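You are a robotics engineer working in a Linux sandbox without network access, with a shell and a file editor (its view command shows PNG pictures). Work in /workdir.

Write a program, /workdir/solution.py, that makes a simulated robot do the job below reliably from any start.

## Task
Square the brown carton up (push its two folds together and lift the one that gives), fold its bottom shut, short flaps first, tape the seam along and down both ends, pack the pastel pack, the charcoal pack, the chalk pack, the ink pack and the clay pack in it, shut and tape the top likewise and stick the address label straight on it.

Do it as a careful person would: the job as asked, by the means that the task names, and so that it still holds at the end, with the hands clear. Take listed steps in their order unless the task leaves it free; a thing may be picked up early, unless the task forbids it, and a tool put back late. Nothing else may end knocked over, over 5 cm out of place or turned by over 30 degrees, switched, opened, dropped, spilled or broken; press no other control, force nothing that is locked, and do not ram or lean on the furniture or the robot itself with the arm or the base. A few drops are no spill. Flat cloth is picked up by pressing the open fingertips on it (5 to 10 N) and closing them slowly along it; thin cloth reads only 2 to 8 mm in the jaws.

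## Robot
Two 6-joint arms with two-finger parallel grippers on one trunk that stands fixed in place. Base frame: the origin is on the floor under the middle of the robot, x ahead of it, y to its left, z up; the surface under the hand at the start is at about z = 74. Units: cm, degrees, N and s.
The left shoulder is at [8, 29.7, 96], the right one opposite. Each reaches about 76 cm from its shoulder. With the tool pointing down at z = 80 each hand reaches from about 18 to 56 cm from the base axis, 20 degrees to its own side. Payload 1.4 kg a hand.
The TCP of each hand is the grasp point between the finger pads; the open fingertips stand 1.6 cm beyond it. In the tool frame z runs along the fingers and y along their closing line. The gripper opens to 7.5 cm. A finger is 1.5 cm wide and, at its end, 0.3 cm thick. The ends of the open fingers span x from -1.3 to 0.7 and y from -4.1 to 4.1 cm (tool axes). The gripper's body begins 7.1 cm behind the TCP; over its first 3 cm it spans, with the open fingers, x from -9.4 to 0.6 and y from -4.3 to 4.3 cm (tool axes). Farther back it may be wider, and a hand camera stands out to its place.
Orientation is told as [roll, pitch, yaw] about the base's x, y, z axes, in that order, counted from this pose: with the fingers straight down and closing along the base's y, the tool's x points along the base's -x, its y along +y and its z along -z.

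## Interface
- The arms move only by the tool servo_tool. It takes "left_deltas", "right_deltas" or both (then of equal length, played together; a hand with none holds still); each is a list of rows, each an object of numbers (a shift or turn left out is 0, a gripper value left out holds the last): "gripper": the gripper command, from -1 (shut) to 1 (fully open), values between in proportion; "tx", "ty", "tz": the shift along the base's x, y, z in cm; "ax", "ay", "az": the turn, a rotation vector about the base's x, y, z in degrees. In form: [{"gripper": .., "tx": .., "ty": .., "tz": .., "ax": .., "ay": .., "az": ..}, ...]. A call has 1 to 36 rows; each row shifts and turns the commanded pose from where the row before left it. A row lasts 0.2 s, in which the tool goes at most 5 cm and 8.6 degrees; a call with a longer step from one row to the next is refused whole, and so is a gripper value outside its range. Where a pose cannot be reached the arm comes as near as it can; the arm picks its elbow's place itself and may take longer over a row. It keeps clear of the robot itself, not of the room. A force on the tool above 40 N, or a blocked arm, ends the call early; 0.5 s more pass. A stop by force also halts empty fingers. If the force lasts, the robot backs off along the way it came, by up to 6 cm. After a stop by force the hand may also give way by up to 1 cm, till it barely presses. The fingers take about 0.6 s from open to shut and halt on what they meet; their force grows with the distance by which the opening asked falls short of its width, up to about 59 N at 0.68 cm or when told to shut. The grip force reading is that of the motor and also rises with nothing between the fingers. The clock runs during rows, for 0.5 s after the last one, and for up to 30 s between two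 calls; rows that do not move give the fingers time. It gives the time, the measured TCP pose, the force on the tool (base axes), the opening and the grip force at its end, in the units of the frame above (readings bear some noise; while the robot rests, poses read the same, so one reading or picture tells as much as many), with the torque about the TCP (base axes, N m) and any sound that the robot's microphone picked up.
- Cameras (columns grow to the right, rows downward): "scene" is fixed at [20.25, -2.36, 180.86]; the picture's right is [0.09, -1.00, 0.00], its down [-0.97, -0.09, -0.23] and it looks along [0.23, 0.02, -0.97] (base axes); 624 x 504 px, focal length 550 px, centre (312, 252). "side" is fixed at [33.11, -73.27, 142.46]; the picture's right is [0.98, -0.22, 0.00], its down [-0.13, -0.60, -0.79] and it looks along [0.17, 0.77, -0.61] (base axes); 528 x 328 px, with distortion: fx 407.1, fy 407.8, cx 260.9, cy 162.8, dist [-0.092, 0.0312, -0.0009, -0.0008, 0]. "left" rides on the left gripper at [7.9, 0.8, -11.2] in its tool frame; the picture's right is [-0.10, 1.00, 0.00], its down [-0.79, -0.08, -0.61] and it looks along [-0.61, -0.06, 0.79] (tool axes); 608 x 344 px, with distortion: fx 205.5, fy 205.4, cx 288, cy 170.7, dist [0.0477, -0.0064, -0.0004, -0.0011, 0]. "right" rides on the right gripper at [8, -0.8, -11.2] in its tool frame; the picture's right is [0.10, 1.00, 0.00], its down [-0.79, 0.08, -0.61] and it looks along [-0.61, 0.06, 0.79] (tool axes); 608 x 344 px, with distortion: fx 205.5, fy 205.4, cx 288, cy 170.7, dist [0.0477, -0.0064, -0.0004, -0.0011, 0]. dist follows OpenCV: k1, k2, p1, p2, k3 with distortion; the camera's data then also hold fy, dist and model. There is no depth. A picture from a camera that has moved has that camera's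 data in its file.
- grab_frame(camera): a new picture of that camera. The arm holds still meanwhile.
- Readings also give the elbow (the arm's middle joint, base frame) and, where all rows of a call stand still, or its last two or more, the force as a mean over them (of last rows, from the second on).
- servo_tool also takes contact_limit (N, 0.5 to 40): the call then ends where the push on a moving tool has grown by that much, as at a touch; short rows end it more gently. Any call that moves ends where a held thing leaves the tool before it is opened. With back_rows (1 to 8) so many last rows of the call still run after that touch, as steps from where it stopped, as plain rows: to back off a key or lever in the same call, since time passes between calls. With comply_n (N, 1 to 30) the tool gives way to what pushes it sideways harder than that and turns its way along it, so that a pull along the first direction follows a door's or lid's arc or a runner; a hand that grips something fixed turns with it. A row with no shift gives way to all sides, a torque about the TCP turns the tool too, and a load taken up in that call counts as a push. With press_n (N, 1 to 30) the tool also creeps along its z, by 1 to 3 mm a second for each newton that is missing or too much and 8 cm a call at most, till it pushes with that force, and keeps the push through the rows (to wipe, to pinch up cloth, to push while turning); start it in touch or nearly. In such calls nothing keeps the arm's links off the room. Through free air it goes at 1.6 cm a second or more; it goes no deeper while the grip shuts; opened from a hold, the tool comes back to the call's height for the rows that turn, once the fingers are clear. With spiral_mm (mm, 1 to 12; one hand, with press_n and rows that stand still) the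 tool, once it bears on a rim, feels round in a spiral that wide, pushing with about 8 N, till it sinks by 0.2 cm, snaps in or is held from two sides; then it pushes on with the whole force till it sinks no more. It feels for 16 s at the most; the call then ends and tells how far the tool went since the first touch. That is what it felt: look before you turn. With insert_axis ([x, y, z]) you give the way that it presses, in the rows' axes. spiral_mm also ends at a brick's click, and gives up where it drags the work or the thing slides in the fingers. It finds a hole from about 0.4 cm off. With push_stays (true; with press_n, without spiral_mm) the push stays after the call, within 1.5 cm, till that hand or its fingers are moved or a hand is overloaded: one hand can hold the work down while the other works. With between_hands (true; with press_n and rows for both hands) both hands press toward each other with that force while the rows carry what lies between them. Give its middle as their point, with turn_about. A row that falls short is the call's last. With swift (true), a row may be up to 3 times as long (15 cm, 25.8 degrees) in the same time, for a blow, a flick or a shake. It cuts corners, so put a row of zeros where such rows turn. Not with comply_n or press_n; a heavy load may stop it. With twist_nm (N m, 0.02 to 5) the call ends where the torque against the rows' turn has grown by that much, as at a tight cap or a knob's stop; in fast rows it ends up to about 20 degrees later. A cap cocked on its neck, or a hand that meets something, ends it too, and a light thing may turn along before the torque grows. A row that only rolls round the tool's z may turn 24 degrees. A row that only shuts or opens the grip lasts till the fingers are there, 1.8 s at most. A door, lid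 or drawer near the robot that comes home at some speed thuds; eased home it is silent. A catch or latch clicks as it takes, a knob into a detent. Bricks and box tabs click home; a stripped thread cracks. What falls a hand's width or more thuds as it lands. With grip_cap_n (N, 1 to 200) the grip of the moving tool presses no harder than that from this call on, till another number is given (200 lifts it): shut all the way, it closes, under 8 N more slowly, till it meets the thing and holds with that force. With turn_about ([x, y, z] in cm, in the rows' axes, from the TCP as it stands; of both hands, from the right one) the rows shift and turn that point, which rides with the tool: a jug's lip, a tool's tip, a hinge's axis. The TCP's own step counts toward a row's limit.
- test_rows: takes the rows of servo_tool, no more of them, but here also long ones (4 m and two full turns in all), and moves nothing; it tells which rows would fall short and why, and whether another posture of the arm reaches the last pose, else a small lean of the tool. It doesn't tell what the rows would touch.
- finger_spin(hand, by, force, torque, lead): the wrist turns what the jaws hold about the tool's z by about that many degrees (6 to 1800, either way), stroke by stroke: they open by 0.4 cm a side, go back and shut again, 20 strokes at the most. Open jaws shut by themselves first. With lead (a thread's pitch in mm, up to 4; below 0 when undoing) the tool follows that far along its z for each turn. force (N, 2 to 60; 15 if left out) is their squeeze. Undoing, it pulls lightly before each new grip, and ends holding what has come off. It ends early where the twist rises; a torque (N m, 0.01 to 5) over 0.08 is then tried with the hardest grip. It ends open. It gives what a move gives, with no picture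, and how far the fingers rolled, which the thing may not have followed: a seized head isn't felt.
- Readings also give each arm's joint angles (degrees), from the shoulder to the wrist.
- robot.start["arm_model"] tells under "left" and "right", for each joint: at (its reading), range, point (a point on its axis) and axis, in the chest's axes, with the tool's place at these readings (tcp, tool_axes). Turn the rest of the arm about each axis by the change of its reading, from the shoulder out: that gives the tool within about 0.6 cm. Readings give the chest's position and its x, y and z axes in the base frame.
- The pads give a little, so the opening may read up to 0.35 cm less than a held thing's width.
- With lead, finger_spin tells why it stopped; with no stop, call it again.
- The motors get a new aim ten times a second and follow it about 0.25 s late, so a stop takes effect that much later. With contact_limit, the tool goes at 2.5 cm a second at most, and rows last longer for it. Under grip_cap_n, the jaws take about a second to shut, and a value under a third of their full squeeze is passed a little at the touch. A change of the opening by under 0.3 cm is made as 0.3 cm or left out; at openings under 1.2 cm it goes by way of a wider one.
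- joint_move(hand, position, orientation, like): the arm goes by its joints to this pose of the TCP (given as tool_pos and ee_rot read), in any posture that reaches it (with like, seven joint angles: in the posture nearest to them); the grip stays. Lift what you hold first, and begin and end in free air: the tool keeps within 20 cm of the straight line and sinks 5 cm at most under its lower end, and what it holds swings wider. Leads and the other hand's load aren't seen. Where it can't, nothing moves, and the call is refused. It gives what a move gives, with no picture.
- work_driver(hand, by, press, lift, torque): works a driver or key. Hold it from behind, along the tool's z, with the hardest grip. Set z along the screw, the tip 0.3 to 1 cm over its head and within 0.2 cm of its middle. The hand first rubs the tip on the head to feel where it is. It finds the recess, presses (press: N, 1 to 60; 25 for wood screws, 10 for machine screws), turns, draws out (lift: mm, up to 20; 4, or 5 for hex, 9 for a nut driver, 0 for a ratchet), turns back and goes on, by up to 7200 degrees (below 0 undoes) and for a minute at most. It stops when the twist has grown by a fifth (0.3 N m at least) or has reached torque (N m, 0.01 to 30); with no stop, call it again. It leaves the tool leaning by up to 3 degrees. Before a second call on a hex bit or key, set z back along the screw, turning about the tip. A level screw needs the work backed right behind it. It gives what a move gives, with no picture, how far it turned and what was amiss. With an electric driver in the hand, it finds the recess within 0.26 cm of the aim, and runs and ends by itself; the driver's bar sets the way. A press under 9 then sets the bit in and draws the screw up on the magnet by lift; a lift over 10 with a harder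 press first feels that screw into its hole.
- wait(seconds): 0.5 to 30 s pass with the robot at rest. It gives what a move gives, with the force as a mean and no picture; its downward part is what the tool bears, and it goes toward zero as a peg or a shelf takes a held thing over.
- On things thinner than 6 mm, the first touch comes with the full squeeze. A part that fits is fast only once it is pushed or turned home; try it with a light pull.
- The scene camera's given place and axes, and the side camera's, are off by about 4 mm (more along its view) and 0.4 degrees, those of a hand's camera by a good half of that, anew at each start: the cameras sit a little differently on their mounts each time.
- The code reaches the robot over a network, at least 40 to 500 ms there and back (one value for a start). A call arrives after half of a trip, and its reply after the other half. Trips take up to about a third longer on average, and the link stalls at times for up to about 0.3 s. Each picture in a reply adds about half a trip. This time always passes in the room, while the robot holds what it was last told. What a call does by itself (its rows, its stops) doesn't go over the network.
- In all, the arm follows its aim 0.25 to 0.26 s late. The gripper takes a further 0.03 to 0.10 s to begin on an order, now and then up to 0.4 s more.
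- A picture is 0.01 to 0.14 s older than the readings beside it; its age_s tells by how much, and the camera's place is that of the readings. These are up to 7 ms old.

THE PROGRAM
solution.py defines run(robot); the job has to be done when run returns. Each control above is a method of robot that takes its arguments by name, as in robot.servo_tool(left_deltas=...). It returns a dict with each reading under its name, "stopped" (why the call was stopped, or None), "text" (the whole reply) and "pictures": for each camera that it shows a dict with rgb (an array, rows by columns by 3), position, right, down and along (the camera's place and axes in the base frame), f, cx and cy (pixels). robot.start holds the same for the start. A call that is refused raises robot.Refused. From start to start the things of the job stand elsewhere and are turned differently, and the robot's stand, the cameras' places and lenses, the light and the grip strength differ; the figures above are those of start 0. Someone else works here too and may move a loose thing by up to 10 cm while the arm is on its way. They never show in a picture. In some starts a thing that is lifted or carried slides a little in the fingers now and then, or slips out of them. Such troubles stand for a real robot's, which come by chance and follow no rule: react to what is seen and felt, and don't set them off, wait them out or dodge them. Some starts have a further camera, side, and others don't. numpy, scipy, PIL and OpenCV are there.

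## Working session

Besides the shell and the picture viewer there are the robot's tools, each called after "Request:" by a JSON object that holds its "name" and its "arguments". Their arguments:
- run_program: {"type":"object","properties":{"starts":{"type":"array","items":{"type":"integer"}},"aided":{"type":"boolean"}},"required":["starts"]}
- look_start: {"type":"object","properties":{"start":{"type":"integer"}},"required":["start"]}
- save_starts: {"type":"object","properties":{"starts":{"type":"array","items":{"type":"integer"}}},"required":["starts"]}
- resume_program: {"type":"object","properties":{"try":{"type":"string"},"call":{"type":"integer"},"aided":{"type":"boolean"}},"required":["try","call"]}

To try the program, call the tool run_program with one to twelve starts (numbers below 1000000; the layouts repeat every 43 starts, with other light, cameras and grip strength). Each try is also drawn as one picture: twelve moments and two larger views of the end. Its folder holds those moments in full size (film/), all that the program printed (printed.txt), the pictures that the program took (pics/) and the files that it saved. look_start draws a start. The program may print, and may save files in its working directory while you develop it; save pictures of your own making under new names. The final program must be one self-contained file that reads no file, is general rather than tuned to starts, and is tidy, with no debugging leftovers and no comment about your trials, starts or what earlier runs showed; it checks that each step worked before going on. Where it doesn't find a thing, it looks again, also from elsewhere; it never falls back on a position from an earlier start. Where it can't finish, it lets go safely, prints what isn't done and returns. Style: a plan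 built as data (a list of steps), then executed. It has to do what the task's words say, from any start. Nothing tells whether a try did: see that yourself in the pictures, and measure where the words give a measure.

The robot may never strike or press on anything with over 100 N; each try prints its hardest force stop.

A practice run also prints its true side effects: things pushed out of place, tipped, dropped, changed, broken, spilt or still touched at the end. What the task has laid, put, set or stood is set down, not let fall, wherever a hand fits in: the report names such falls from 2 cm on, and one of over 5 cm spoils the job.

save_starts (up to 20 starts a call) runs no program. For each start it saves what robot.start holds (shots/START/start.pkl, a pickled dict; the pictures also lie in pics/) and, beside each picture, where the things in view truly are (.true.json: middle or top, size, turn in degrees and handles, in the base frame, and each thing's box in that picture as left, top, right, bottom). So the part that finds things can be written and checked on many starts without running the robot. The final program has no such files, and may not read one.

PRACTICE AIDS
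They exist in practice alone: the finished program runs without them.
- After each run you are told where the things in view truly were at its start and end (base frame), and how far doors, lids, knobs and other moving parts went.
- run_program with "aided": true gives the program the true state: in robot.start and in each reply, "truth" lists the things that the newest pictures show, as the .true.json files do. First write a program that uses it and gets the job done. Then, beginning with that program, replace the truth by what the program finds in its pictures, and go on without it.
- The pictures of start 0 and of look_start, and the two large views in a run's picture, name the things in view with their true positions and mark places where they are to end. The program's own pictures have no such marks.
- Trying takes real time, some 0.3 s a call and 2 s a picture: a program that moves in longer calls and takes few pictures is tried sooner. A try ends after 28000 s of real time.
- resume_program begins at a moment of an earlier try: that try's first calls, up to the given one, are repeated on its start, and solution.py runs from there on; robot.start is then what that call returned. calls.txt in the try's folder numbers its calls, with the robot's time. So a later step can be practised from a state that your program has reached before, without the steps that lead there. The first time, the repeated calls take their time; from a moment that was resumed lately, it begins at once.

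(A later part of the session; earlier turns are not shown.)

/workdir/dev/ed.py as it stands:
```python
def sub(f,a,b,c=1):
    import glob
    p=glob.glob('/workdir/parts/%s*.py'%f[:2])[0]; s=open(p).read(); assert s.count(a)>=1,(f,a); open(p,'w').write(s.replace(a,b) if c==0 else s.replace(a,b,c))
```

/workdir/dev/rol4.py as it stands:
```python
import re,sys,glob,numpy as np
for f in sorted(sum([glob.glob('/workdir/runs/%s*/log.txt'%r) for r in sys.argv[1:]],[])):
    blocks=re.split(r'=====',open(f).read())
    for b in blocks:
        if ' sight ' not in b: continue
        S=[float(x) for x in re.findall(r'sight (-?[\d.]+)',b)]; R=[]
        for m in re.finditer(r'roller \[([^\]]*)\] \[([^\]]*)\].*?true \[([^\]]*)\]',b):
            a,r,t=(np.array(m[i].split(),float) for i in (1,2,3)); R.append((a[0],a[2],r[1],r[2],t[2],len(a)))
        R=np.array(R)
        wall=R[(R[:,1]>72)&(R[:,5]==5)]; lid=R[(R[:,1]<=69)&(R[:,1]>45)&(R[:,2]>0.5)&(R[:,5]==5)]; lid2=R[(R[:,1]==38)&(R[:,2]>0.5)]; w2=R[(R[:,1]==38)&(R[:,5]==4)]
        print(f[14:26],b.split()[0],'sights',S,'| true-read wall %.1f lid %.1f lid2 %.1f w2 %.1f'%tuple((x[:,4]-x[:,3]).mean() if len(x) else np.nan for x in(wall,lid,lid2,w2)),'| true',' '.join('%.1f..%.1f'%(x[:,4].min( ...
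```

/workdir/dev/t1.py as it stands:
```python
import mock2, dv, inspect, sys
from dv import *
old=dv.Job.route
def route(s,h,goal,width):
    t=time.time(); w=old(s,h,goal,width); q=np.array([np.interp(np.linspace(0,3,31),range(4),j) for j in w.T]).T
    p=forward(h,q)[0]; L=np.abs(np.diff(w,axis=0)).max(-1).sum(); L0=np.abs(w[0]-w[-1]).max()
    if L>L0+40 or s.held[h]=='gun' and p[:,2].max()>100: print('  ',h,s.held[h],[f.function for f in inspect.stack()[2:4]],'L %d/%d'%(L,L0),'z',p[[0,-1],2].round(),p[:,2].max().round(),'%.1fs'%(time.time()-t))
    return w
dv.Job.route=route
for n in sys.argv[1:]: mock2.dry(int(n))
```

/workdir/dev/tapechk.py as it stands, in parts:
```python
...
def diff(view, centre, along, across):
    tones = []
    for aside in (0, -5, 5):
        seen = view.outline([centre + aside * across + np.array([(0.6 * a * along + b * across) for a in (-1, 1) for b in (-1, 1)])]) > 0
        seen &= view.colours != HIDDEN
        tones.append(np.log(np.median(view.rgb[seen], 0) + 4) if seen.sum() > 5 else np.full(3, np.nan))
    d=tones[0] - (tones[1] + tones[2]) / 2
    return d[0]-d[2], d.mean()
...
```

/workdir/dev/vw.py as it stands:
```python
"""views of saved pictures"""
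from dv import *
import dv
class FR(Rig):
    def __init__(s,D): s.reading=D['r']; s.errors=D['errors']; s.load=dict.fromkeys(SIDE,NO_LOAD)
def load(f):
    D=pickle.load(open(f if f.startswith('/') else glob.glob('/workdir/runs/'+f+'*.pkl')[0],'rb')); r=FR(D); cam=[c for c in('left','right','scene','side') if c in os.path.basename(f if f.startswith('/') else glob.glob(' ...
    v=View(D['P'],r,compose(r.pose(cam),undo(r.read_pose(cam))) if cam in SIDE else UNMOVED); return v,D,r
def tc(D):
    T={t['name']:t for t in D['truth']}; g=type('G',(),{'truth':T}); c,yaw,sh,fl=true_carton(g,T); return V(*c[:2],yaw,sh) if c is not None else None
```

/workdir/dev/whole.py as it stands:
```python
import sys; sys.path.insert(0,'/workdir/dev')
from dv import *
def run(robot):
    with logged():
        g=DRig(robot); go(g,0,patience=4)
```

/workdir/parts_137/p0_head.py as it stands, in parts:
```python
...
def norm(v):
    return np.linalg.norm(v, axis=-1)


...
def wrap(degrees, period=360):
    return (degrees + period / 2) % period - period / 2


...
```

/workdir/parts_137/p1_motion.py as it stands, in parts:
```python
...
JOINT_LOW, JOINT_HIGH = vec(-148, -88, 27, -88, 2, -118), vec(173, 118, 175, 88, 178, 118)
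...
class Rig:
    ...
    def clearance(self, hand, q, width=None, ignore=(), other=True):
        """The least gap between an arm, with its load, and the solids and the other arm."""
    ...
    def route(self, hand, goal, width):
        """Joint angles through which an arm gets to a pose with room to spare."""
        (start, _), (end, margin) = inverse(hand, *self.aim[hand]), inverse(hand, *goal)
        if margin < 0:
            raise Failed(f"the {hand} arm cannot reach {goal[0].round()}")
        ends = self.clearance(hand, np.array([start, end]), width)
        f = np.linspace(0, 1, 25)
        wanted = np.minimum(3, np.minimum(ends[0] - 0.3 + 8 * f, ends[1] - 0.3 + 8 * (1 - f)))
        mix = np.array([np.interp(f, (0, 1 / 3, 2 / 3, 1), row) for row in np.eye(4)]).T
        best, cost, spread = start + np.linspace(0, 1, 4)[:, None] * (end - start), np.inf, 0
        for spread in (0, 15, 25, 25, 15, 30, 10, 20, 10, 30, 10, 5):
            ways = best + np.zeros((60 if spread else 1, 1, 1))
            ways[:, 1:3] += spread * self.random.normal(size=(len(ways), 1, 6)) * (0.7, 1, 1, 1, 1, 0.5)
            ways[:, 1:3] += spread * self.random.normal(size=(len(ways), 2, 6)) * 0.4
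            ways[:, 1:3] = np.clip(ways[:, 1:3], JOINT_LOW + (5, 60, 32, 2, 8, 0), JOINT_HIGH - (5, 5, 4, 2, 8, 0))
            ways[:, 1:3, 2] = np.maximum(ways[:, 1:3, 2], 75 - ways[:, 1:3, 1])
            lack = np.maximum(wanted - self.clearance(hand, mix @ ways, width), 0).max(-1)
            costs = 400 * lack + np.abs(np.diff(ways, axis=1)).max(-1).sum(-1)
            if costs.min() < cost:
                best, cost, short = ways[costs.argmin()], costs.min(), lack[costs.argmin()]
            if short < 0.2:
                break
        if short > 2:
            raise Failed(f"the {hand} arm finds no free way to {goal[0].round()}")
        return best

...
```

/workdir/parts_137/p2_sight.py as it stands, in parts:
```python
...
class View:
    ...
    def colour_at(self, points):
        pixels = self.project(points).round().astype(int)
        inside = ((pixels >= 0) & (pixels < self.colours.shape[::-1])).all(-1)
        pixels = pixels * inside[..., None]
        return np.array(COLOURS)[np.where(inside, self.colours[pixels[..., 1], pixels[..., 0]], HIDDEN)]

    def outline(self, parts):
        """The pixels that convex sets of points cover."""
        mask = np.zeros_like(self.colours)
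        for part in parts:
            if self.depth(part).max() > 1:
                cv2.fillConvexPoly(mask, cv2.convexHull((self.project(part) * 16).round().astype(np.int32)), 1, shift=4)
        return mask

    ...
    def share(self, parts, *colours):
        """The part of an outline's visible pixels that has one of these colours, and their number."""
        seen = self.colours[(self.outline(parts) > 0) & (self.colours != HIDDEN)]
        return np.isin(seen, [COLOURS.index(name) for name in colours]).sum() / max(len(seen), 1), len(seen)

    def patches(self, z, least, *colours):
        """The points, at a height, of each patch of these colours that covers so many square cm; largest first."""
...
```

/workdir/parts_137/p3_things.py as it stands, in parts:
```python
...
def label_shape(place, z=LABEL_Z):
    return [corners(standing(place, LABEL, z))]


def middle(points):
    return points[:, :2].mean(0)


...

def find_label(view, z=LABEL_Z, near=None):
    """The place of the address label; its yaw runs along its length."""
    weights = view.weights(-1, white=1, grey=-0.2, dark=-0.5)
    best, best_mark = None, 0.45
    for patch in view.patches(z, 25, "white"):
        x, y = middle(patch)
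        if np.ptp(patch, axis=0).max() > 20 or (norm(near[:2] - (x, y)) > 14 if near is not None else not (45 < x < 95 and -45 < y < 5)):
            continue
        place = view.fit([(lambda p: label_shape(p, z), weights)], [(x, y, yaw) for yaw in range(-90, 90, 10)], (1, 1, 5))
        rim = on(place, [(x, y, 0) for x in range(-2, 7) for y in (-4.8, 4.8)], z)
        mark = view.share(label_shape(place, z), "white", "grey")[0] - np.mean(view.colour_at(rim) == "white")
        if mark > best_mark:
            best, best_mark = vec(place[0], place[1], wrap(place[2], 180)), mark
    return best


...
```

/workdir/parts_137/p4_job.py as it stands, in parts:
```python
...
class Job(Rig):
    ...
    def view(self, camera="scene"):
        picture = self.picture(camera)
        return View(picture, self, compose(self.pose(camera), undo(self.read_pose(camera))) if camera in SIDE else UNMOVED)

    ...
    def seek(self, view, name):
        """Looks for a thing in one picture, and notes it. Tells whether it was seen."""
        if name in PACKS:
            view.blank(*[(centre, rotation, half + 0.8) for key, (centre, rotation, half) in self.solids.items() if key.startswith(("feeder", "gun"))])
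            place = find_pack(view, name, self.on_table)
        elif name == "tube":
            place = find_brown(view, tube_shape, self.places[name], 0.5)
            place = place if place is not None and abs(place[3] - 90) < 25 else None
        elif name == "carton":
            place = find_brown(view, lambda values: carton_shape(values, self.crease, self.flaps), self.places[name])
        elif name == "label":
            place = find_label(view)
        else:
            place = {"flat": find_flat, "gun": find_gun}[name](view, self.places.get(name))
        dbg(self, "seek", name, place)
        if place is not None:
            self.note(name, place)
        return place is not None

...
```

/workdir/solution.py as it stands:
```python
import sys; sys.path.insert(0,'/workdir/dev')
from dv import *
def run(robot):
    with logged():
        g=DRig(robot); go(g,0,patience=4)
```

```bash
cd /workdir/dev; export OMP_NUM_THREADS=1; cat > t2.py <<'EOF'
from vw import *
def marks(view,z,near):
    weights = view.weights(-1, white=1, grey=-0.2, dark=-0.5); out=[]
    for patch in view.patches(z, 25, "white"):
        x, y = middle(patch)
        if np.ptp(patch, axis=0).max() > 20 or (norm(near[:2] - (x, y)) > 14 if near is not None else not (45 < x < 95 and -45 < y < 5)): continue
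        place = view.fit([(lambda p: label_shape(p, z), weights)], [(x, y, yaw) for yaw in range(-90, 90, 10)], (1, 1, 5))
        rim = on(place, [(x, y, 0) for x in range(-2, 7) for y in (-4.8, 4.8)], z)
        sh,n=view.share(label_shape(place, z), "white", "grey")
        out.append((sh,np.mean(view.colour_at(rim) == "white"),n/max(1,view.outline(label_shape(place,z)).sum()),place))
    return out
for f in sorted(glob.glob('/workdir/runs/13[5-7]*/p*_s2[78]_scene.pkl')):
    v,D,r=load(f); T={t['name']:t for t in D['truth'] or []}
    t=T.get('address label')
    if not t or t['centre'][2]<83: continue
    for sh,rim,vis,p in marks(v,UPRIGHT+LID+(0.6 if 's27' in f else 0),D['places']['carton']):
        print(f[14:],'%.2f %.2f %.2f'%(sh,rim,vis),(p[:2]-t['centre'][:2]).round(1),round(wrap(p[2]-t['yaw']-90,180)))
EOF
python3 t2.py
```

```text
136_start30/p162_s27_scene.pkl 0.80 0.00 0.73 [ 2.5 -0.1] 18
136_start30/p163_s27_scene.pkl 0.96 0.00 0.89 [0.  0.2] 1
136_start30/p164_s28_scene.pkl 1.00 0.00 1.00 [0.2 0.5] 1
136_start30/p165_s28_scene.pkl 1.00 0.00 1.00 [0.2 0.5] 0
136_start30/p166_s28_scene.pkl 1.00 0.00 1.00 [0.2 0.5] 1
136_start30/p167_s28_scene.pkl 1.00 0.00 1.00 [0.2 0.5] 1
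136_start43/p151_s27_scene.pkl 0.84 0.00 0.76 [ 0.5 -0.9] 7
136_start43/p152_s27_scene.pkl 0.94 0.00 0.87 [-0.5  0.1] 0
136_start43/p153_s28_scene.pkl 0.98 0.00 1.00 [-0.3  0.4] 0
136_start43/p154_s28_scene.pkl 0.98 0.00 1.00 [-0.3  0.4] 0
136_start43/p155_s28_scene.pkl 0.98 0.00 1.00 [-0.3  0.4] 0
136_start43/p156_s28_scene.pkl 0.98 0.00 1.00 [-0.3  0.4] 0
136_start48/p148_s27_scene.pkl 0.87 0.11 0.69 [2.7 0.1] 22
136_start48/p149_s27_scene.pkl 0.97 0.00 0.89 [-0.1  0.2] 1
136_start48/p150_s28_scene.pkl 1.00 0.00 1.00 [0.  0.3] -1
136_start48/p151_s28_scene.pkl 1.00 0.00 1.00 [0.1 0.3] -1
136_start48/p152_s28_scene.pkl 1.00 0.00 1.00 [0.  0.4] -1
136_start48/p153_s28_scene.pkl 1.00 0.00 1.00 [0.  0.4] -1
136_start55/p167_s27_scene.pkl 0.97 0.00 0.85 [ 0.1 -1.7] 0
136_start55/p168_s27_scene.pkl 0.98 0.00 0.90 [-0.1  0. ] 1
136_start55/p169_s28_scene.pkl 1.00 0.00 1.00 [-0.1  0.2] 0
136_start55/p170_s28_scene.pkl 1.00 0.00 1.00 [-0.1  0.2] 0
136_start55/p171_s28_scene.pkl 1.00 0.00 1.00 [-0.1  0.3] 0
136_start55/p172_s28_scene.pkl 1.00 0.00 1.00 [-0.1  0.3] 0
136_start57/p178_s27_scene.pkl 0.99 0.00 0.93 [ 0.5 -1.6] 5
136_start57/p179_s27_scene.pkl 0.99 0.00 0.94 [-0.4  0.6] 0
136_start57/p180_s28_scene.pkl 1.00 0.00 1.00 [-0.4  0.7] 1
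136_start57/p181_s28_scene.pkl 1.00 0.00 1.00 [-0.4  0.6] 1
136_start57/p182_s28_scene.pkl 1.00 0.00 1.00 [-0.4  0.6] 0
136_start57/p183_s28_scene.pkl 1.00 0.00 1.00 [-0.4  0.6] 0
136_start78/p154_s27_scene.pkl 0.89 0.00 0.79 [ 2.8 -1.5] 16
136_start78/p155_s27_scene.pkl 0.99 0.00 0.88 [ 0.8 -0.3] 0
136_start78/p156_s28_scene.pkl 1.00 0.00 1.00 [ 0.9 -0.1] 0
136_start78/p157_s28_scene.pkl 1.00 0.00 1.00 [ 0.9 -0.1] 0
136_start78/p158_s28_scene.pkl 1.00 0.00 1.00 [ 0.9 -0.1] 0
136_start78/p159_s28_scene.pkl 1.00 0.00 1.00 [ 0.9 -0.1] 0
137_start3/p176_s27_scene.pkl 0.88 0.17 0.82 [ 3.2 -2.1] 12
137_start3/p177_s27_scene.pkl 0.98 0.00 0.87 [ 0.4 -0.7] 1
137_start3/p178_s28_scene.pkl 1.00 0.00 1.00 [ 0.5 -0.6] 0
137_start3/p179_s28_scene.pkl 1.00 0.00 1.00 [ 0.5 -0.6] 0
137_start3/p180_s28_scene.pkl 1.00 0.00 1.00 [ 0.5 -0.6] 0
137_start3/p181_s28_scene.pkl 1.00 0.00 1.00 [ 0.5 -0.6] 0
137_start44/p147_s27_scene.pkl 0.74 0.00 0.77 [3.1 2.1] 86
137_start44/p148_s27_scene.pkl 0.96 0.00 0.84 [-0.1  0. ] 0
137_start44/p149_s28_scene.pkl 1.00 0.00 1.00 [-0.1  0.4] 0
137_start44/p150_s28_scene.pkl 1.00 0.00 1.00 [-0.   0.4] 0
137_start44/p151_s28_scene.pkl 1.00 0.00 1.00 [-0.1  0.4] 0
137_start44/p152_s28_scene.pkl 1.00 0.00 1.00 [-0.1  0.5] -1
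137_start47/p151_s27_scene.pkl 0.81 0.11 0.66 [ 0.3 -0.7] 10
137_start47/p152_s27_scene.pkl 0.95 0.00 0.88 [-0.9 -0.5] 1
137_start47/p153_s28_scene.pkl 1.00 0.00 1.00 [-0.8 -0. ] 1
137_start47/p154_s28_scene.pkl 0.99 0.00 1.00 [-0.8 -0. ] 1
137_start47/p155_s28_scene.pkl 0.99 0.00 1.00 [-0.8 -0. ] 1
137_start47/p156_s28_scene.pkl 0.99 0.00 1.00 [-0.8 -0.1] 1
137_start54/p164_s27_scene.pkl 0.86 0.00 0.73 [ 3.4 -0.5] 19
137_start54/p165_s27_scene.pkl 0.97 0.00 0.87 [0.1 0.3] 0
137_start54/p166_s28_scene.pkl 1.00 0.00 1.00 [0.3 0.7] -1
137_start54/p167_s28_scene.pkl 1.00 0.00 1.00 [0.3 0.7] -1
137_start54/p168_s28_scene.pkl 1.00 0.00 1.00 [0.3 0.7] -1
137_start54/p169_s28_scene.pkl 1.00 0.00 1.00 [0.3 0.7] -1
137_start56/p161_s27_scene.pkl 0.94 0.00 0.83 [-1.2 -0.3] -9
137_start56/p162_s27_scene.pkl 0.99 0.00 0.91 [-0.2  0.4] -1
137_start56/p163_s28_scene.pkl 0.99 0.00 1.00 [-0.2  0.7] 0
137_start56/p164_s28_scene.pkl 0.99 0.00 1.00 [-0.2  0.7] 0
137_start56/p165_s28_scene.pkl 0.99 0.00 1.00 [-0.1  0.7] 0
137_start56/p166_s28_scene.pkl 0.99 0.00 1.00 [-0.1  0.7] 0
137_start58/p150_s27_scene.pkl 0.75 0.00 0.82 [2.7 1.5] 79
137_start58/p151_s27_scene.pkl 0.96 0.00 0.89 [-0.2  0.7] 0
137_start58/p152_s28_scene.pkl 0.99 0.00 1.00 [0. 1.] 0
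137_start58/p153_s28_scene.pkl 0.99 0.00 1.00 [0. 1.] 0
137_start58/p154_s28_scene.pkl 0.99 0.00 1.00 [0.  1.1] 0
137_start58/p155_s28_scene.pkl 0.99 0.00 1.00 [0.  1.1] 0
137_start60/p161_s27_scene.pkl 0.89 0.06 0.67 [ 1.3 -1. ] 11
137_start60/p162_s27_scene.pkl 0.97 0.00 0.88 [-0.2 -0.5] 0
137_start60/p163_s28_scene.pkl 0.99 0.00 1.00 [-0.2 -0.2] 0
137_start60/p164_s28_scene.pkl 0.99 0.00 1.00 [-0.2 -0.2] 0
137_start60/p165_s28_scene.pkl 0.99 0.00 1.00 [-0.2 -0.1] 0
137_start60/p166_s28_scene.pkl 0.99 0.00 1.00 [-0.2 -0.1] 0
137_start61/p183_s27_scene.pkl 0.81 0.00 0.76 [ 2.8 -1.4] 21
137_start61/p184_s27_scene.pkl 0.97 0.00 0.87 [-0.1 -0.8] 2
137_start61/p185_s28_scene.pkl 1.00 0.00 1.00 [ 0.  -0.6] 0
137_start61/p186_s28_scene.pkl 1.00 0.00 1.00 [ 0.  -0.6] 0
137_start61/p187_s28_scene.pkl 1.00 0.00 1.00 [ 0.1 -0.6] 0
137_start61/p188_s28_scene.pkl 1.00 0.00 1.00 [ 0.1 -0.6] 1
```

```bash
cd /workdir/dev; export OMP_NUM_THREADS=1; cat > e.py <<'EOF'
from ed import sub
sub('p3','def find_label(view, z=LABEL_Z, near=None):','def find_label(view, z=LABEL_Z, near=None, least=0.75):')
sub('p3','best, best_mark = None, 0.45','best, best_mark = None, least')
sub('p4','place = find_label(view)','place = find_label(view, least=0.88 - 0.15 * self.failures)')
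sub('p1','''        for spread in (0, 15, 25, 25, 15, 30, 10, 20, 10, 30, 10, 5):
            ways = best + np.zeros((60 if spread else 1, 1, 1))
''','''        for spread in (0, 15, 25, 25, 15, 30, 10, 20, 10, 30, 10, 5):
            ways = best + np.zeros((60 if spread else 1, 1, 1))
''')
s=open('/workdir/parts/p1_motion.py').read()
a=s.index('        best, cost, spread = start'); b=s.index('        if short > 2:')
s=s[:a]+'''        best = straight = start + np.linspace(0, 1, 4)[:, None] * (end - start)
        cost, short, shortenings = np.inf, np.inf, 0
        for spread in (0, 10, 15, 25, 25, 15, 30, 10, 20, 10, 30, 10, 5):
            ways = best + np.zeros((60 if spread else 1, 1, 1))
            if short < 0.2:
                ways, spread = ways[:30] + self.random.uniform(0, 0.6, (30, 4, 6)) * (straight - best), 3
                shortenings += 1
            ways[:, 1:3] += spread * self.random.normal(size=(len(ways), 1, 6)) * (0.7, 1, 1, 1, 1, 0.5)
            ways[:, 1:3] += spread * self.random.normal(size=(len(ways), 2, 6)) * 0.4
            ways[:, 1:3] = np.clip(ways[:, 1:3], JOINT_LOW + (5, 60, 32, 2, 8, 0), JOINT_HIGH - (5, 5, 4, 2, 8, 0))
            ways[:, 1:3, 2] = np.maximum(ways[:, 1:3, 2], 75 - ways[:, 1:3, 1])
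            lack = np.maximum(wanted - self.clearance(hand, mix @ ways, width), 0).max(-1)
            costs = 500 * np.maximum(lack, 0.15) + norm(np.diff(ways, axis=1)).sum(-1)
            if costs.min() < cost:
                best, cost, short = ways[costs.argmin()], costs.min(), lack[costs.argmin()]
            if short < 0.2 and (shortenings == 4 or abs(best - straight).max() < 10):
                break
'''+s[b:]
open('/workdir/parts/p1_motion.py','w').write(s)
EOF
python3 e.py; cat mock2.py | head -60; time python3 t1.py 7 3 2>&1 | tail -40
```

```text
"""kinematic dry run of the whole plan on the saved layouts: least joint margin, gap to solids and to the other arm per step"""
import dv, inspect
from mock import *
L=pickle.load(open('/workdir/dev/layouts.pkl','rb'))
dv.pushing=lambda h,pose,spot,f: pose
dv.contrast=lambda *a: (float('turn_over' not in [f.function for f in inspect.stack()[1:6]]),)*2
dv.find_held_gun=lambda *a: -0.7; dv.find_brown=lambda v,s,p,k: p+0.1; dv.find_pack=lambda *a: None; dv.inside=lambda *a: True; dv.find_label=lambda v,z,near: None if z==LABEL_Z else near[:3].copy()
class FV:
    focal=0
    def share(s,*a): return 1,100
class MJob(dv.Job):
    def view(s,camera='scene'): return FV()
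    def seek(s,view,name):
        p=s.places[name]
        if name in('tube','carton') and len(p)==3: p=np.r_[p,90]
        s.note(name,p); return True
    def seek_near(s,name): return 0
    def spot(s,h,spot):
        p=dv.Job.spot(s,h,spot); f=inspect.stack()[1].function
        if f=='feel': return p+0.3*Z*np.sign(s.crease+6-p[2])*0
        if f=='set_creases': p=p+(1.5*Z if p[2]<TABLE+10 else -1.2*Z)
        if f=='tip' and p[2]>83: p=p-2*Y
        if f=='go' and (p-V(*s.work,0))@axes(s.places['carton'])[0]>10.5 and p[2]>s.crease: p=p-3*Z
        if f=='go' and (p-V(*s.work,0))@axes(s.places['carton'])[0]<-12 and p[2]>s.crease+1: p=p+2*axes(s.places['carton'])[0]
        return p
    def grip(s,h,width,**k):
        f=inspect.stack()[1]; s.robot.held[h]=0
        if width==0: s.robot.held[h]={'stand_up':.3,'hold_flap':.3,'take_gun':2.2,'take_label':0}.get(f.function) if f.function!='seize' else PACKS[f.frame.f_locals['name']][1][1]
        dv.Job.grip(s,h,width,**k)
    def play(s,paths,widths=None,hold=0,**k):
        fn=[f.function for f in inspect.stack()[1:7] if f.function not in('line','follow','shift','settle','grip','go','carry_ends','press','squeeze')]; fn=fn[0] if fn[0]!='travel' else fn[1]+'>'
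        n=max(len(p) for p in paths.values()); Q={}
        for h in SIDE:
            P=paths.get(h,[s.aim[h]]); P=P+P[-1:]*(n-len(P)); Q[h]=inverse(h,np.array([p[0] for p in P]),np.array([p[1] for p in P]))
        W={h:(widths or {}).get(h,s.width(h)) for h in SIDE}
        B={h:arm_balls(h,Q[h][0],hand_balls(W[h])) for h in SIDE}
        s.rec('arm',fn,(norm(B['left'][0][:,:,None]-B['right'][0][:,None])-B['left'][1][:,None]-B['right'][1]).min())
        for h in paths:
            s.rec('m'+h[0],fn,Q[h][1].min())
            for name,so in s.solids.items():
                if name in('table','carton') or name.startswith('gun') and fn in('take_gun','put_gun') or name in PACKS and fn in('seize','drag') or name=='feeder' and fn=='take_label': continue
                c,r=arm_balls(h,Q[h][0],np.vstack([hand_balls(W[h]),s.load[h]])); s.rec(name,fn,(block_distance(so,c)-r).min())
        try: return dv.Job.play(s,paths,widths,hold,**k)
        except dv.Failed:
            for h in paths: s.robot.P[h]=s.aim[h]=paths[h][-1]
            s.reading=s.robot.reply()
    def rec(s,k,fn,v):
        if v<{'arm':1.0 if fn in('nothing',) else 3.5,'ml':1,'mr':1}.get(k,0): key=fn+':'+k.rstrip(' 0126'); s.bad[key]=min(s.bad.get(key,9),round(float(v),1))
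def dry(n,first=3,last=99,verbose=False):
    m=Mock(n); g=MJob(m); g.bad={}; g.front,so,P=L[n]; g.solids.update(so); g.forget('things')
    for k,p in P.items(): g.note(k,p.copy())
    g.work=dv.choose_work_place(g); g.park(*SIDE); out='%d f%.0f W%s'%(n,g.front,g.work.astype(int))
    for i,(words,step,*args) in list(enumerate(dv.PLAN))[first:last+1]:
        g.bad={}; t=m.t
        try: step(g,*args)
        except dv.Failed as e: g.bad['FAIL']=str(e)[:50]; g.load=dict.fromkeys(SIDE,NO_LOAD)
        if step is dv.pack: g.forget(args[0])
        if verbose: print(i,words,round(m.t-t),g.bad)
        if g.bad: out+=' |%d '%i+' '.join('%s %s'%kv for kv in g.bad.items())
    print(out,'t%d'%m.t,flush=True); return g
   left None ['bend', 'fold_long'] L 101/29 z [93. 99.] 121.0 1.0s
   right gun ['tape_up_first_end', 'tape'] L 154/154 z [ 83. 113.] 113.0 0.4s
   right gun ['put_gun', 'tape'] L 147/140 z [115.  83.] 122.0 0.7s
Traceback (most recent call last):
  File "/workdir/dev/t1.py", line 10, in <module>
    for n in sys.argv[1:]: mock2.dry(int(n))
                           ~~~~~~~~~^^^^^^^^
  File "/workdir/dev/mock2.py", line 55, in dry
    try: step(g,*args)
         ~~~~^^^^^^^^^
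  File "/workdir/parts/p8_packs.py", line 252, in pack
    stow(job, name, seize(job, name))
    ~~~~^^^^^^^^^^^^^^^^^^^^^^^^^^^^^
  File "/workdir/parts/p8_packs.py", line 229, in stow
    sight_carton(job, name)
    ~~~~~~~~~~~~^^^^^^^^^^^
  File "/workdir/parts/p8_packs.py", line 189, in sight_carton
    view.blank(block(point + rotation[:, 2] * size[2] / 2, size / 2 + 0.4, rotation))
    ^^^^^^^^^^
AttributeError: 'FV' object has no attribute 'blank'
real	0m17.979s
user	0m17.437s
sys	0m0.516s
```

```bash
cd /workdir/dev; export OMP_NUM_THREADS=1; cat > t2.py <<'EOF'
from vw import *
for f in sorted(glob.glob('/workdir/runs/13[6-7]*/p00[1]_s00_*.pkl')+glob.glob('/workdir/runs/137_start51/p*_s00_*.pkl')+glob.glob('/workdir/runs/137_start51/p*_s26_*.pkl')):
    v,D,r=load(f); T={t['name']:t for t in D['truth'] or []}
    t=T.get('address label'); p=find_label(v,least=0.88)
    print(f[14:],None if p is None or t is None else ((p[:2]-t['centre'][:2]).round(1),round(wrap(p[2]-t['yaw']-90,180))))
EOF
python3 t2.py
```

```text
136_start3/p001_s00_scene.pkl (array([ 0.9, -1.1]), 0)
136_start30/p001_s00_scene.pkl (array([0.4, 0.4]), 0)
136_start37/p001_s00_scene.pkl (array([0.1, 0.9]), 0)
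136_start43/p001_s00_scene.pkl (array([-0.3,  0.6]), 1)
136_start48/p001_s00_scene.pkl (array([0.3, 0.4]), 1)
136_start52/p001_s00_scene.pkl (array([ 0.4, -0.3]), 0)
136_start55/p001_s00_scene.pkl (array([0.1, 0.4]), 0)
136_start57/p001_s00_scene.pkl (array([-0.3,  1. ]), 0)
136_start60/p001_s00_scene.pkl (array([-0.1, -0.2]), 0)
136_start7/p001_s00_scene.pkl (array([-0.3,  0.4]), -1)
136_start78/p001_s00_scene.pkl (array([ 1.2, -0.4]), 1)
136_start79/p001_s00_scene.pkl (array([ 0. , -0.2]), 0)
137_start3/p001_s00_scene.pkl (array([ 0.8, -1. ]), 0)
137_start37/p001_s00_scene.pkl (array([0.1, 0.9]), 0)
137_start44/p001_s00_scene.pkl (array([0.2, 0.2]), 1)
137_start47/p001_s00_scene.pkl (array([-0.6,  0. ]), 0)
137_start49/p001_s00_scene.pkl (array([-0.3, -0.3]), 0)
137_start51/p001_s00_scene.pkl None
137_start51/p001_s00_scene.pkl None
137_start51/p002_s00_scene.pkl None
137_start51/p003_s00_scene.pkl None
137_start51/p004_s00_side.pkl (array([0.5, 0.6]), -1)
137_start51/p005_s00_right.pkl (array([-4.7,  0.6]), 4)
137_start51/p172_s26_scene.pkl None
137_start51/p173_s26_scene.pkl None
137_start51/p174_s26_scene.pkl None
137_start51/p175_s26_scene.pkl None
137_start51/p176_s26_scene.pkl None
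137_start51/p177_s26_scene.pkl None
137_start54/p001_s00_scene.pkl (array([0.4, 0.4]), -1)
137_start56/p001_s00_scene.pkl (array([-0.1,  0.6]), 0)
137_start58/p001_s00_scene.pkl (array([-0.3,  0.9]), -1)
137_start60/p001_s00_scene.pkl (array([-0.1, -0.2]), 0)
137_start61/p001_s00_scene.pkl (array([ 0.1, -0.7]), 0)
137_start7/p001_s00_scene.pkl (array([-0.3,  0.4]), -1)
```

```bash
cd /workdir/dev; export OMP_NUM_THREADS=1; sed -i 's/^    def share(s,\*a): return 1,100/    def share(s,*a): return 1,100\n    def blank(s,*a): pass/' mock2.py; time python3 t1.py 7 3 19 2>&1 | tail -40; python3 rol4.py 137
```

```text
   left None ['bend', 'fold_long'] L 101/29 z [93. 99.] 121.0 1.0s
   right gun ['tape_up_first_end', 'tape'] L 154/154 z [ 83. 113.] 113.0 0.3s
   right gun ['put_gun', 'tape'] L 147/140 z [115.  83.] 122.0 0.7s
   left None ['bend', 'fold_long'] L 74/31 z [85. 91.] 104.0 0.7s
   right gun ['tape_up_first_end', 'tape'] L 155/155 z [ 83. 106.] 106.0 0.3s
   right gun ['put_gun', 'tape'] L 140/140 z [108.  83.] 112.0 0.5s
7 f23 W[40  0] t1061
   right gun ['tape_up_first_end', 'tape'] L 154/154 z [ 83. 113.] 113.0 0.3s
   right gun ['put_gun', 'tape'] L 140/140 z [115.  83.] 122.0 0.7s
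   right gun ['tape_up_first_end', 'tape'] L 155/155 z [ 83. 106.] 106.0 0.3s
   right gun ['put_gun', 'tape'] L 140/140 z [108.  83.] 110.0 0.5s
3 f18 W[40  0] t1062
   left None ['bend', 'fold_long'] L 120/29 z [93. 99.] 126.0 1.2s
   right gun ['tape_up_first_end', 'tape'] L 149/149 z [ 83. 113.] 113.0 0.4s
   right gun ['put_gun', 'tape'] L 146/135 z [115.  83.] 119.0 0.7s
   right gun ['tape_up_first_end', 'tape'] L 150/150 z [ 83. 106.] 106.0 0.3s
   right gun ['put_gun', 'tape'] L 136/136 z [108.  83.] 112.0 0.5s
19 f23 W[40  0] t1068
137_start3/l 12 sights [0.6, 0.7, -0.0, 0.8] | true-read wall 0.3 lid 0.6 lid2 0.7 w2 1.3 | true 0.2..0.5 -0.2..0.6 -0.4..0.1 -0.1..0.4
137_start3/l 24 sights [0.0, 0.4, -0.3, 0.5] | true-read wall 0.1 lid 0.2 lid2 0.4 w2 0.9 | true 0.1..2.2 -0.2..0.8 -0.1..-0.0 0.3..0.5
137_start37/ 12 sights [-1.6, -1.9, -1.7, -1.7] | true-read wall -1.2 lid -1.1 lid2 -1.5 w2 -1.4 | true 0.3..0.7 0.0..0.7 -0.5..0.6 -1.6..-0.1
137_start44/ 12 sights [0.4, 0.2, 0.1, 0.2] | true-read wall -0.1 lid 0.4 lid2 0.7 w2 1.5 | true -0.5..0.0 0.1..0.6 -0.1..0.8 -0.4..0.7
137_start44/ 24 sights [-0.3, -0.3, -0.2, -0.2] | true-read wall -0.2 lid 0.0 lid2 -0.0 w2 0.6 | true 0.2..0.9 -0.4..0.5 -0.7..-0.2 0.5..0.6
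137_start47/ 12 sights [0.2, -0.4, 0.2, 0.2] | true-read wall 0.6 lid 0.6 lid2 0.3 w2 0.7 | true 0.6..1.2 0.1..0.7 -0.4..0.1 -0.2..0.1
137_start47/ 24 sights [0.2, -0.4, 0.2, 0.3] | true-read wall 0.0 lid 0.5 lid2 0.4 w2 0.9 | true -0.7..1.0 0.3..0.8 -0.2..0.2 -0.5..0.8
137_start49/ 12 sights [-1.1, -1.1, -1.0, -0.7] | true-read wall -2.6 lid -1.8 lid2 -0.8 w2 -0.2 | true -1.5..-0.9 -1.3..-0.2 -0.5..0.1 -0.8..0.8
137_start51/ 12 sights [-2.9, -2.1, -2.3, -2.4] | true-read wall -2.3 lid -1.8 lid2 -1.5 w2 -1.1 | true -0.1..1.3 0.5..1.1 0.2..0.7 -0.5..1.2
137_start51/ 24 sights [-3.1, -1.7, -2.4, -3.0] | true-read wall -1.2 lid -1.4 lid2 -1.8 w2 -1.6 | true 1.4..2.6 0.3..1.8 0.1..0.5 0.5..0.8
137_start54/ 12 sights [-0.8, -0.7, -0.5, -0.9] | true-read wall -0.9 lid -0.4 lid2 -0.3 w2 0.0 | true -0.7..0.3 0.1..0.6 -0.3..0.3 -0.9..0.9
137_start54/ 24 sights [-0.5, -0.1, -0.1, -0.0] | true-read wall 0.7 lid 0.4 lid2 -0.2 w2 -0.0 | true 1.4..2.7 0.0..1.2 -0.6..-0.2 -1.5..0.2
137_start56/ 12 sights [-1.9, -1.9, -1.9, -1.7] | true-read wall -2.7 lid -2.2 lid2 -1.7 w2 -0.9 | true -0.9..-0.4 -0.9..-0.2 -0.7..-0.0 -0.5..0.3
137_start56/ 24 sights [-2.2, -2.0, -1.9, -2.0] | true-read wall -2.0 lid -2.0 lid2 -2.0 w2 -1.4 | true 0.1..0.6 -0.4..0.2 -0.7..-0.3 0.1..0.3
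137_start58/ 12 sights [-1.8, -2.1, -1.9, -1.7] | true-read wall -1.5 lid -1.5 lid2 -1.5 w2 -1.0 | true 0.2..1.2 -0.2..0.4 -0.3..0.1 -1.0..0.5
137_start58/ 24 sights [-1.7, -1.8, -1.7, -1.5] | true-read wall -1.6 lid -1.6 lid2 -1.5 w2 -1.0 | true 0.0..1.9 -0.8..0.2 -0.6..-0.2 -0.1..0.7
137_start60/ 12 sights [-1.2, -0.9, -1.0, -1.0] | true-read wall -1.5 lid -1.0 lid2 -0.7 w2 -0.2 | true -0.6..0.1 0.1..0.6 -0.7..0.8 -0.7..-0.7
137_start60/ 12 sights [-0.9, -0.4, -0.7, -0.6] | true-read wall -1.4 lid -0.8 lid2 -0.5 w2 0.4 | true -0.6..-0.2 -0.1..0.5 -0.4..0.0 -0.8..0.6
137_start60/ 24 sights [-0.7, -0.5, -0.5, -0.5] | true-read wall -0.2 lid -0.2 lid2 -0.6 w2 0.1 | true 1.0..1.4 0.1..1.1 -0.4..-0.1 0.2..0.6
137_start61/ 12 sights [-0.7, -0.3, -0.5, -0.9] | true-read wall 0.9 lid 0.2 lid2 -1.2 w2 -1.0 | true 1.8..2.0 -0.7..1.4 -1.3..-0.7 -1.7..-0.7
137_start61/ 24 sights [-0.5, -0.2, -0.1, -0.3] | true-read wall -0.1 lid 0.1 lid2 -0.3 w2 0.1 | true 0.2..0.7 -0.2..1.0 -0.5..-0.2 0.0..0.3
real	1m53.780s
user	1m50.472s
sys	0m2.920s
```

```bash
cd /workdir; cp dev/whole.py solution.py
```

```text
(no output)
```

Request:
{"name": "run_program", "arguments": {"starts": [62,63,65,66,67,68,70,71,72,74,75,76], "aided": true}}

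```text
start 62: the program ran to its end; ended at 1665 s after 1079 calls; force stops 0; side effects: none; picture: runs/138_start62/film.png
truly, at the start (base frame, cm): brown carton middle [40.5, 5.5, 74.2], turned -90.0 degrees; pastel pack middle [40.8, 33.2, 75.2], turned -2.0 degrees; brown carton inside top [36.0, 5.5, 81.8], turned -90.0 degrees; charcoal pack middle [28.9, 35.2, 75.1], turned 87.0 degrees; chalk pack middle [59.0, 11.3, 75.4], turned 107.0 degrees; ink pack middle [50.1, 31.2, 76.0], turned -117.0 degrees; clay pack middle [63.1, 25.6, 75.2], turned -44.0 degrees; address label middle [64.5, -21.0, 81.5], turned -90.0 degrees; red tape gun middle [42.4, -29.6, 76.9], turned 2.0 degrees; yellow t-shirt middle [48.1, -52.8, 77.2], its own corners (two of the hem, then the upper outer ends) [[48.9, -64.4, 74.2], [51.4, -50.5, 74.1], [43.4, -51.8, 74.1], [50.9, -56.8, 76.3]], the middle of its top edge [47.1, -60.8, 77.8], 20% lying open; brown carton left bottom flap middle [32.0, 9.0, 74.8], turned to 0.0 degrees (shut 90.0, open 0.0); brown carton left wall middle [40.5, 9.0, 74.8], turned to 2.0 degrees (shut 90.0, open 0.0); brown carton front bottom flap middle [31.6, 5.5, 74.2], turned to 0.0 degrees (shut 90.0, open 0.0); brown carton left top flap middle [49.0, 9.0, 74.8], turned to 0.0 degrees (shut 90.0, open 0.0); brown carton right bottom flap middle [32.0, -13.0, 74.4], turned to -0.0 degrees (shut 90.0, open 0.0); brown carton right wall middle [40.5, -13.0, 74.4], turned to 2.0 degrees (shut 90.0, open 0.0)
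truly, at the end (base frame, cm): brown carton middle [32.2, 1.3, 79.2], turned 80.0 degrees; pastel pack middle [42.4, -0.4, 75.9], turned 170.0 degrees; brown carton inside top [39.7, -0.1, 74.8], turned 80.0 degrees; charcoal pack middle [36.3, 1.4, 75.8], turned -9.0 degrees; chalk pack middle [36.5, 0.8, 78.4], turned 80.0 degrees; ink pack middle [43.4, -1.7, 79.1], turned 172.0 degrees; clay pack middle [35.9, 0.8, 81.0], turned -100.0 degrees; address label middle [37.4, 0.2, 84.5], turned -12.0 degrees; brown carton front top flap middle [35.9, 0.6, 84.3], turned to 90.7 degrees (shut 90.0, open 0.0); brown carton right top flap middle [41.0, 7.2, 83.5], turned to 96.9 degrees (shut 90.0, open 0.0); brown carton right wall middle [41.7, 10.9, 79.2], turned to 90.3 degrees (shut 90.0, open 0.0); brown carton left top flap middle [38.5, -7.4, 83.2], turned to 100.3 degrees (shut 90.0, open 0.0); brown carton front bottom flap middle [35.9, 0.6, 74.2], turned to 90.0 degrees (shut 90.0, open 0.0); brown carton back top flap middle [43.5, -0.8, 84.3], turned to 90.8 degrees (shut 90.0, open 0.0); brown carton right bottom flap middle [41.0, 7.1, 74.5], turned to 89.7 degrees (shut 90.0, open 0.0); brown carton left wall middle [37.8, -11.1, 79.2], turned to 90.3 degrees (shut 90.0, open 0.0)
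truly, parts that move: brown carton left bottom flap turns from 90 (shut) to 0 (open) degrees: 0 at the start, 0 to 166.6 on the way, 89.7 at the end; brown carton left wall turns from 90 (shut) to 0 (open) degrees: 2 at the start, 2 to 135 on the way, 90.3 at the end; brown carton front bottom flap turns from 90 (shut) to 0 (open) degrees: 0 at the start, -13.7 to 90.9 on the way, 90 at the end; brown carton left top flap turns from 90 (shut) to 0 (open) degrees: 0 at the start, -3.9 to 168.6 on the way, 100.3 at the end; brown carton right bottom flap turns from 90 (shut) to 0 (open) degrees: -0 at the start, -2 to 166.8 on the way, 89.7 at the end; brown carton right wall turns from 90 (shut) to 0 (open) degrees: 2 at the start, 2 to 102.2 on the way, 90.3 at the end; brown carton back bottom flap turns from 90 (shut) to 0 (open) degrees: 0 at the start, -0.9 to 90.7 on the way, 90 at the end; brown carton back wall turns from 90 (shut) to 0 (open) degrees: 178 at the start, 45 to 178 on the way, 89.7 at the end

start 63: the program ran to its end; ended at 1658 s after 1220 calls; force stops 1, the hardest at 43 N; side effects: none; picture: runs/138_start63/film.png
truly, at the start (base frame, cm): pastel pack middle [42.5, 30.3, 75.2], turned 96.0 degrees; brown carton inside top [46.5, 9.9, 81.8], turned -87.0 degrees; charcoal pack middle [50.8, 42.1, 75.1], turned 160.0 degrees; chalk pack middle [57.6, 30.9, 75.4], turned -60.0 degrees; ink pack middle [71.7, 13.8, 76.0], turned -165.0 degrees; clay pack middle [71.4, 38.4, 75.2], turned 33.0 degrees; address label middle [75.1, -21.0, 81.5], turned -93.0 degrees; brown carton left bottom flap middle [42.3, 13.2, 74.8], turned to 0.0 degrees (shut 90.0, open 0.0); brown carton front bottom flap middle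 [42.1, 9.7, 74.2], turned to 0.0 degrees (shut 90.0, open 0.0); brown carton back bottom flap middle [42.7, -5.3, 75.1], turned to 0.0 degrees (shut 90.0, open 0.0); brown carton right bottom flap middle [43.3, -8.8, 74.4], turned to -0.0 degrees (shut 90.0, open 0.0); brown carton left wall middle [50.8, 13.6, 74.8], turned to 2.0 degrees (shut 90.0, open 0.0); brown carton back wall middle [51.6, -4.9, 75.1], turned to 178.0 degrees (shut 90.0, open 0.0); brown carton right wall middle [51.8, -8.4, 74.4], turned to 2.0 degrees (shut 90.0, open 0.0); brown carton left top flap middle [59.3, 14.0, 74.8], turned to 0.0 degrees (shut 90.0, open 0.0); brown carton front top flap middle [59.8, 10.5, 74.2], turned to 0.0 degrees (shut 90.0, open 0.0)
truly, at the end (base frame, cm): brown carton middle [34.6, 1.0, 79.2], turned 76.0 degrees; charcoal pack middle [38.9, -0.9, 75.8], turned -14.0 degrees; chalk pack middle [38.9, -0.3, 78.3], turned -105.0 degrees; ink pack middle [46.1, -1.9, 78.9], turned -15.0 degrees; clay pack middle [38.1, -0.1, 80.9], turned -104.0 degrees; address label middle [39.6, 0.0, 84.5], turned -14.0 degrees; brown carton front top flap middle [38.3, 0.1, 84.3], turned to 90.4 degrees (shut 90.0, open 0.0); brown carton right top flap middle [44.0, 6.6, 83.8], turned to 92.1 degrees (shut 90.0, open 0.0); brown carton left top flap middle [40.1, -7.7, 83.5], turned to 96.4 degrees (shut 90.0, open 0.0); brown carton front bottom flap middle [38.3, 0.1, 74.2], turned to 90.0 degrees (shut 90.0, open 0.0); brown carton right wall middle [44.8, 10.3, 79.2], turned to 87.4 degrees (shut 90.0, open 0.0); brown carton back top flap middle [45.9, -1.2, 84.3], turned to 90.3 degrees (shut 90.0, open 0.0); brown carton left wall middle [39.4, -11.4,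 79.2], turned to 87.4 degrees (shut 90.0, open 0.0); brown carton right bottom flap middle [44.0, 6.6, 74.5], turned to 89.7 degrees (shut 90.0, open 0.0); brown carton back bottom flap middle [45.9, -1.2, 74.2], turned to 90.0 degrees (shut 90.0, open 0.0); brown carton back wall middle [49.6, -2.1, 79.2], turned to 92.6 degrees (shut 90.0, open 0.0)
truly, parts that move: brown carton left bottom flap turns from 90 (shut) to 0 (open) degrees: 0 at the start, 0 to 162.2 on the way, 89.7 at the end; brown carton front bottom flap turns from 90 (shut) to 0 (open) degrees: 0 at the start, -13.6 to 90.4 on the way, 90 at the end; brown carton back bottom flap turns from 90 (shut) to 0 (open) degrees: 0 at the start, -0.4 to 90.4 on the way, 90 at the end; brown carton right bottom flap turns from 90 (shut) to 0 (open) degrees: -0 at the start, -1.2 to 157.9 on the way, 89.7 at the end; brown carton left wall turns from 90 (shut) to 0 (open) degrees: 2 at the start, 2 to 135 on the way, 87.4 at the end; brown carton back wall turns from 90 (shut) to 0 (open) degrees: 178 at the start, 45 to 178 on the way, 92.6 at the end; brown carton right wall turns from 90 (shut) to 0 (open) degrees: 2 at the start, 2 to 101.5 on the way, 87.4 at the end; brown carton left top flap turns from 90 (shut) to 0 (open) degrees: 0 at the start, -2.4 to 164.8 on the way, 96.4 at the end

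start 65: the program ran to its end; ended at 1347 s after 1036 calls; force stops 1, the hardest at 220 N; side effects: none; picture: runs/138_start65/film.png
truly, at the start (base frame, cm): brown carton middle [35.5, 5.5, 74.2], turned -90.0 degrees; pastel pack middle [24.1, 23.5, 75.2], turned 131.0 degrees; brown carton inside top [31.0, 5.5, 81.8], turned -90.0 degrees; charcoal pack middle [53.8, 21.8, 75.1], turned -26.0 degrees; chalk pack middle [35.7, 27.8, 75.4], turned 88.0 degrees; ink pack middle [48.2, 38.8, 76.0], turned 148.0 degrees; clay pack middle [52.0, 4.6, 75.2], turned 174.0 degrees; address label middle [59.5, -21.0, 81.5], turned -90.0 degrees; brown carton back bottom flap middle [26.6, -9.5, 75.1], turned to 0.0 degrees (shut 90.0, open 0.0); brown carton right bottom flap middle [27.0, -13.0, 74.4], turned to -0.0 degrees (shut 90.0, open 0.0); brown carton back wall middle [35.5, -9.5, 75.1], turned to 178.0 degrees (shut 90.0, open 0.0); brown carton right wall middle [35.5, -13.0, 74.4], turned to 2.0 degrees (shut 90.0, open 0.0); brown carton front bottom flap middle [26.6, 5.5, 74.2], turned to 0.0 degrees (shut 90.0, open 0.0); brown carton left bottom flap middle [27.0, 9.0, 74.8], turned to 0.0 degrees (shut 90.0, open 0.0); brown carton left wall middle [35.5, 9.0, 74.8], turned to 2.0 degrees (shut 90.0, open 0.0); brown carton back top flap middle [44.4, -9.5, 75.1], turned to 0.0 degrees (shut 90.0, open 0.0)
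truly, at the end (base frame, cm): brown carton middle [32.7, 1.7, 79.2], turned 77.0 degrees; pastel pack middle [43.2, -0.1, 75.9], turned -14.0 degrees; charcoal pack middle [37.0, 1.7, 75.8], turned -14.0 degrees; ink pack middle [44.5, 0.4, 79.1], turned -10.0 degrees; clay pack middle [36.5, 1.3, 81.0], turned -103.0 degrees; address label middle [37.5, 0.7, 84.6], turned -14.0 degrees; brown carton front top flap middle [36.4, 0.8, 84.3], turned to 90.4 degrees (shut 90.0, open 0.0); brown carton right top flap middle [42.1, 7.4, 83.4], turned to 98.2 degrees (shut 90.0, open 0.0); brown carton left top flap middle [38.4, -6.9, 83.4], turned to 98.4 degrees (shut 90.0, open 0.0); brown carton front bottom flap middle [36.4, 0.8, 74.2], turned to 90.0 degrees (shut 90.0, open 0.0); brown carton right wall middle [42.9, 11.1, 79.2], turned to 87.4 degrees (shut 90.0, open 0.0); brown carton back top flap middle [44.1, -0.4, 84.4], turned to 88.9 degrees (shut 90.0, open 0.0); red tape gun middle [36.3, -29.9, 76.9], turned 4.0 degrees; yellow t-shirt middle [43.1, -52.9, 77.2], its own corners (two of the hem, then the upper outer ends) [[43.9, -64.4, 74.2], [46.4, -50.5, 74.1], [38.4, -51.8, 74.1], [45.9, -56.8, 76.3]], the middle of its top edge [42.0, -60.9, 77.8], 20% lying open; brown carton left wall middle [37.7, -10.7, 79.2], turned to 87.4 degrees (shut 90.0, open 0.0); brown carton right bottom flap middle [42.1, 7.4, 74.5], turned to 89.7 degrees (shut 90.0, open 0.0)
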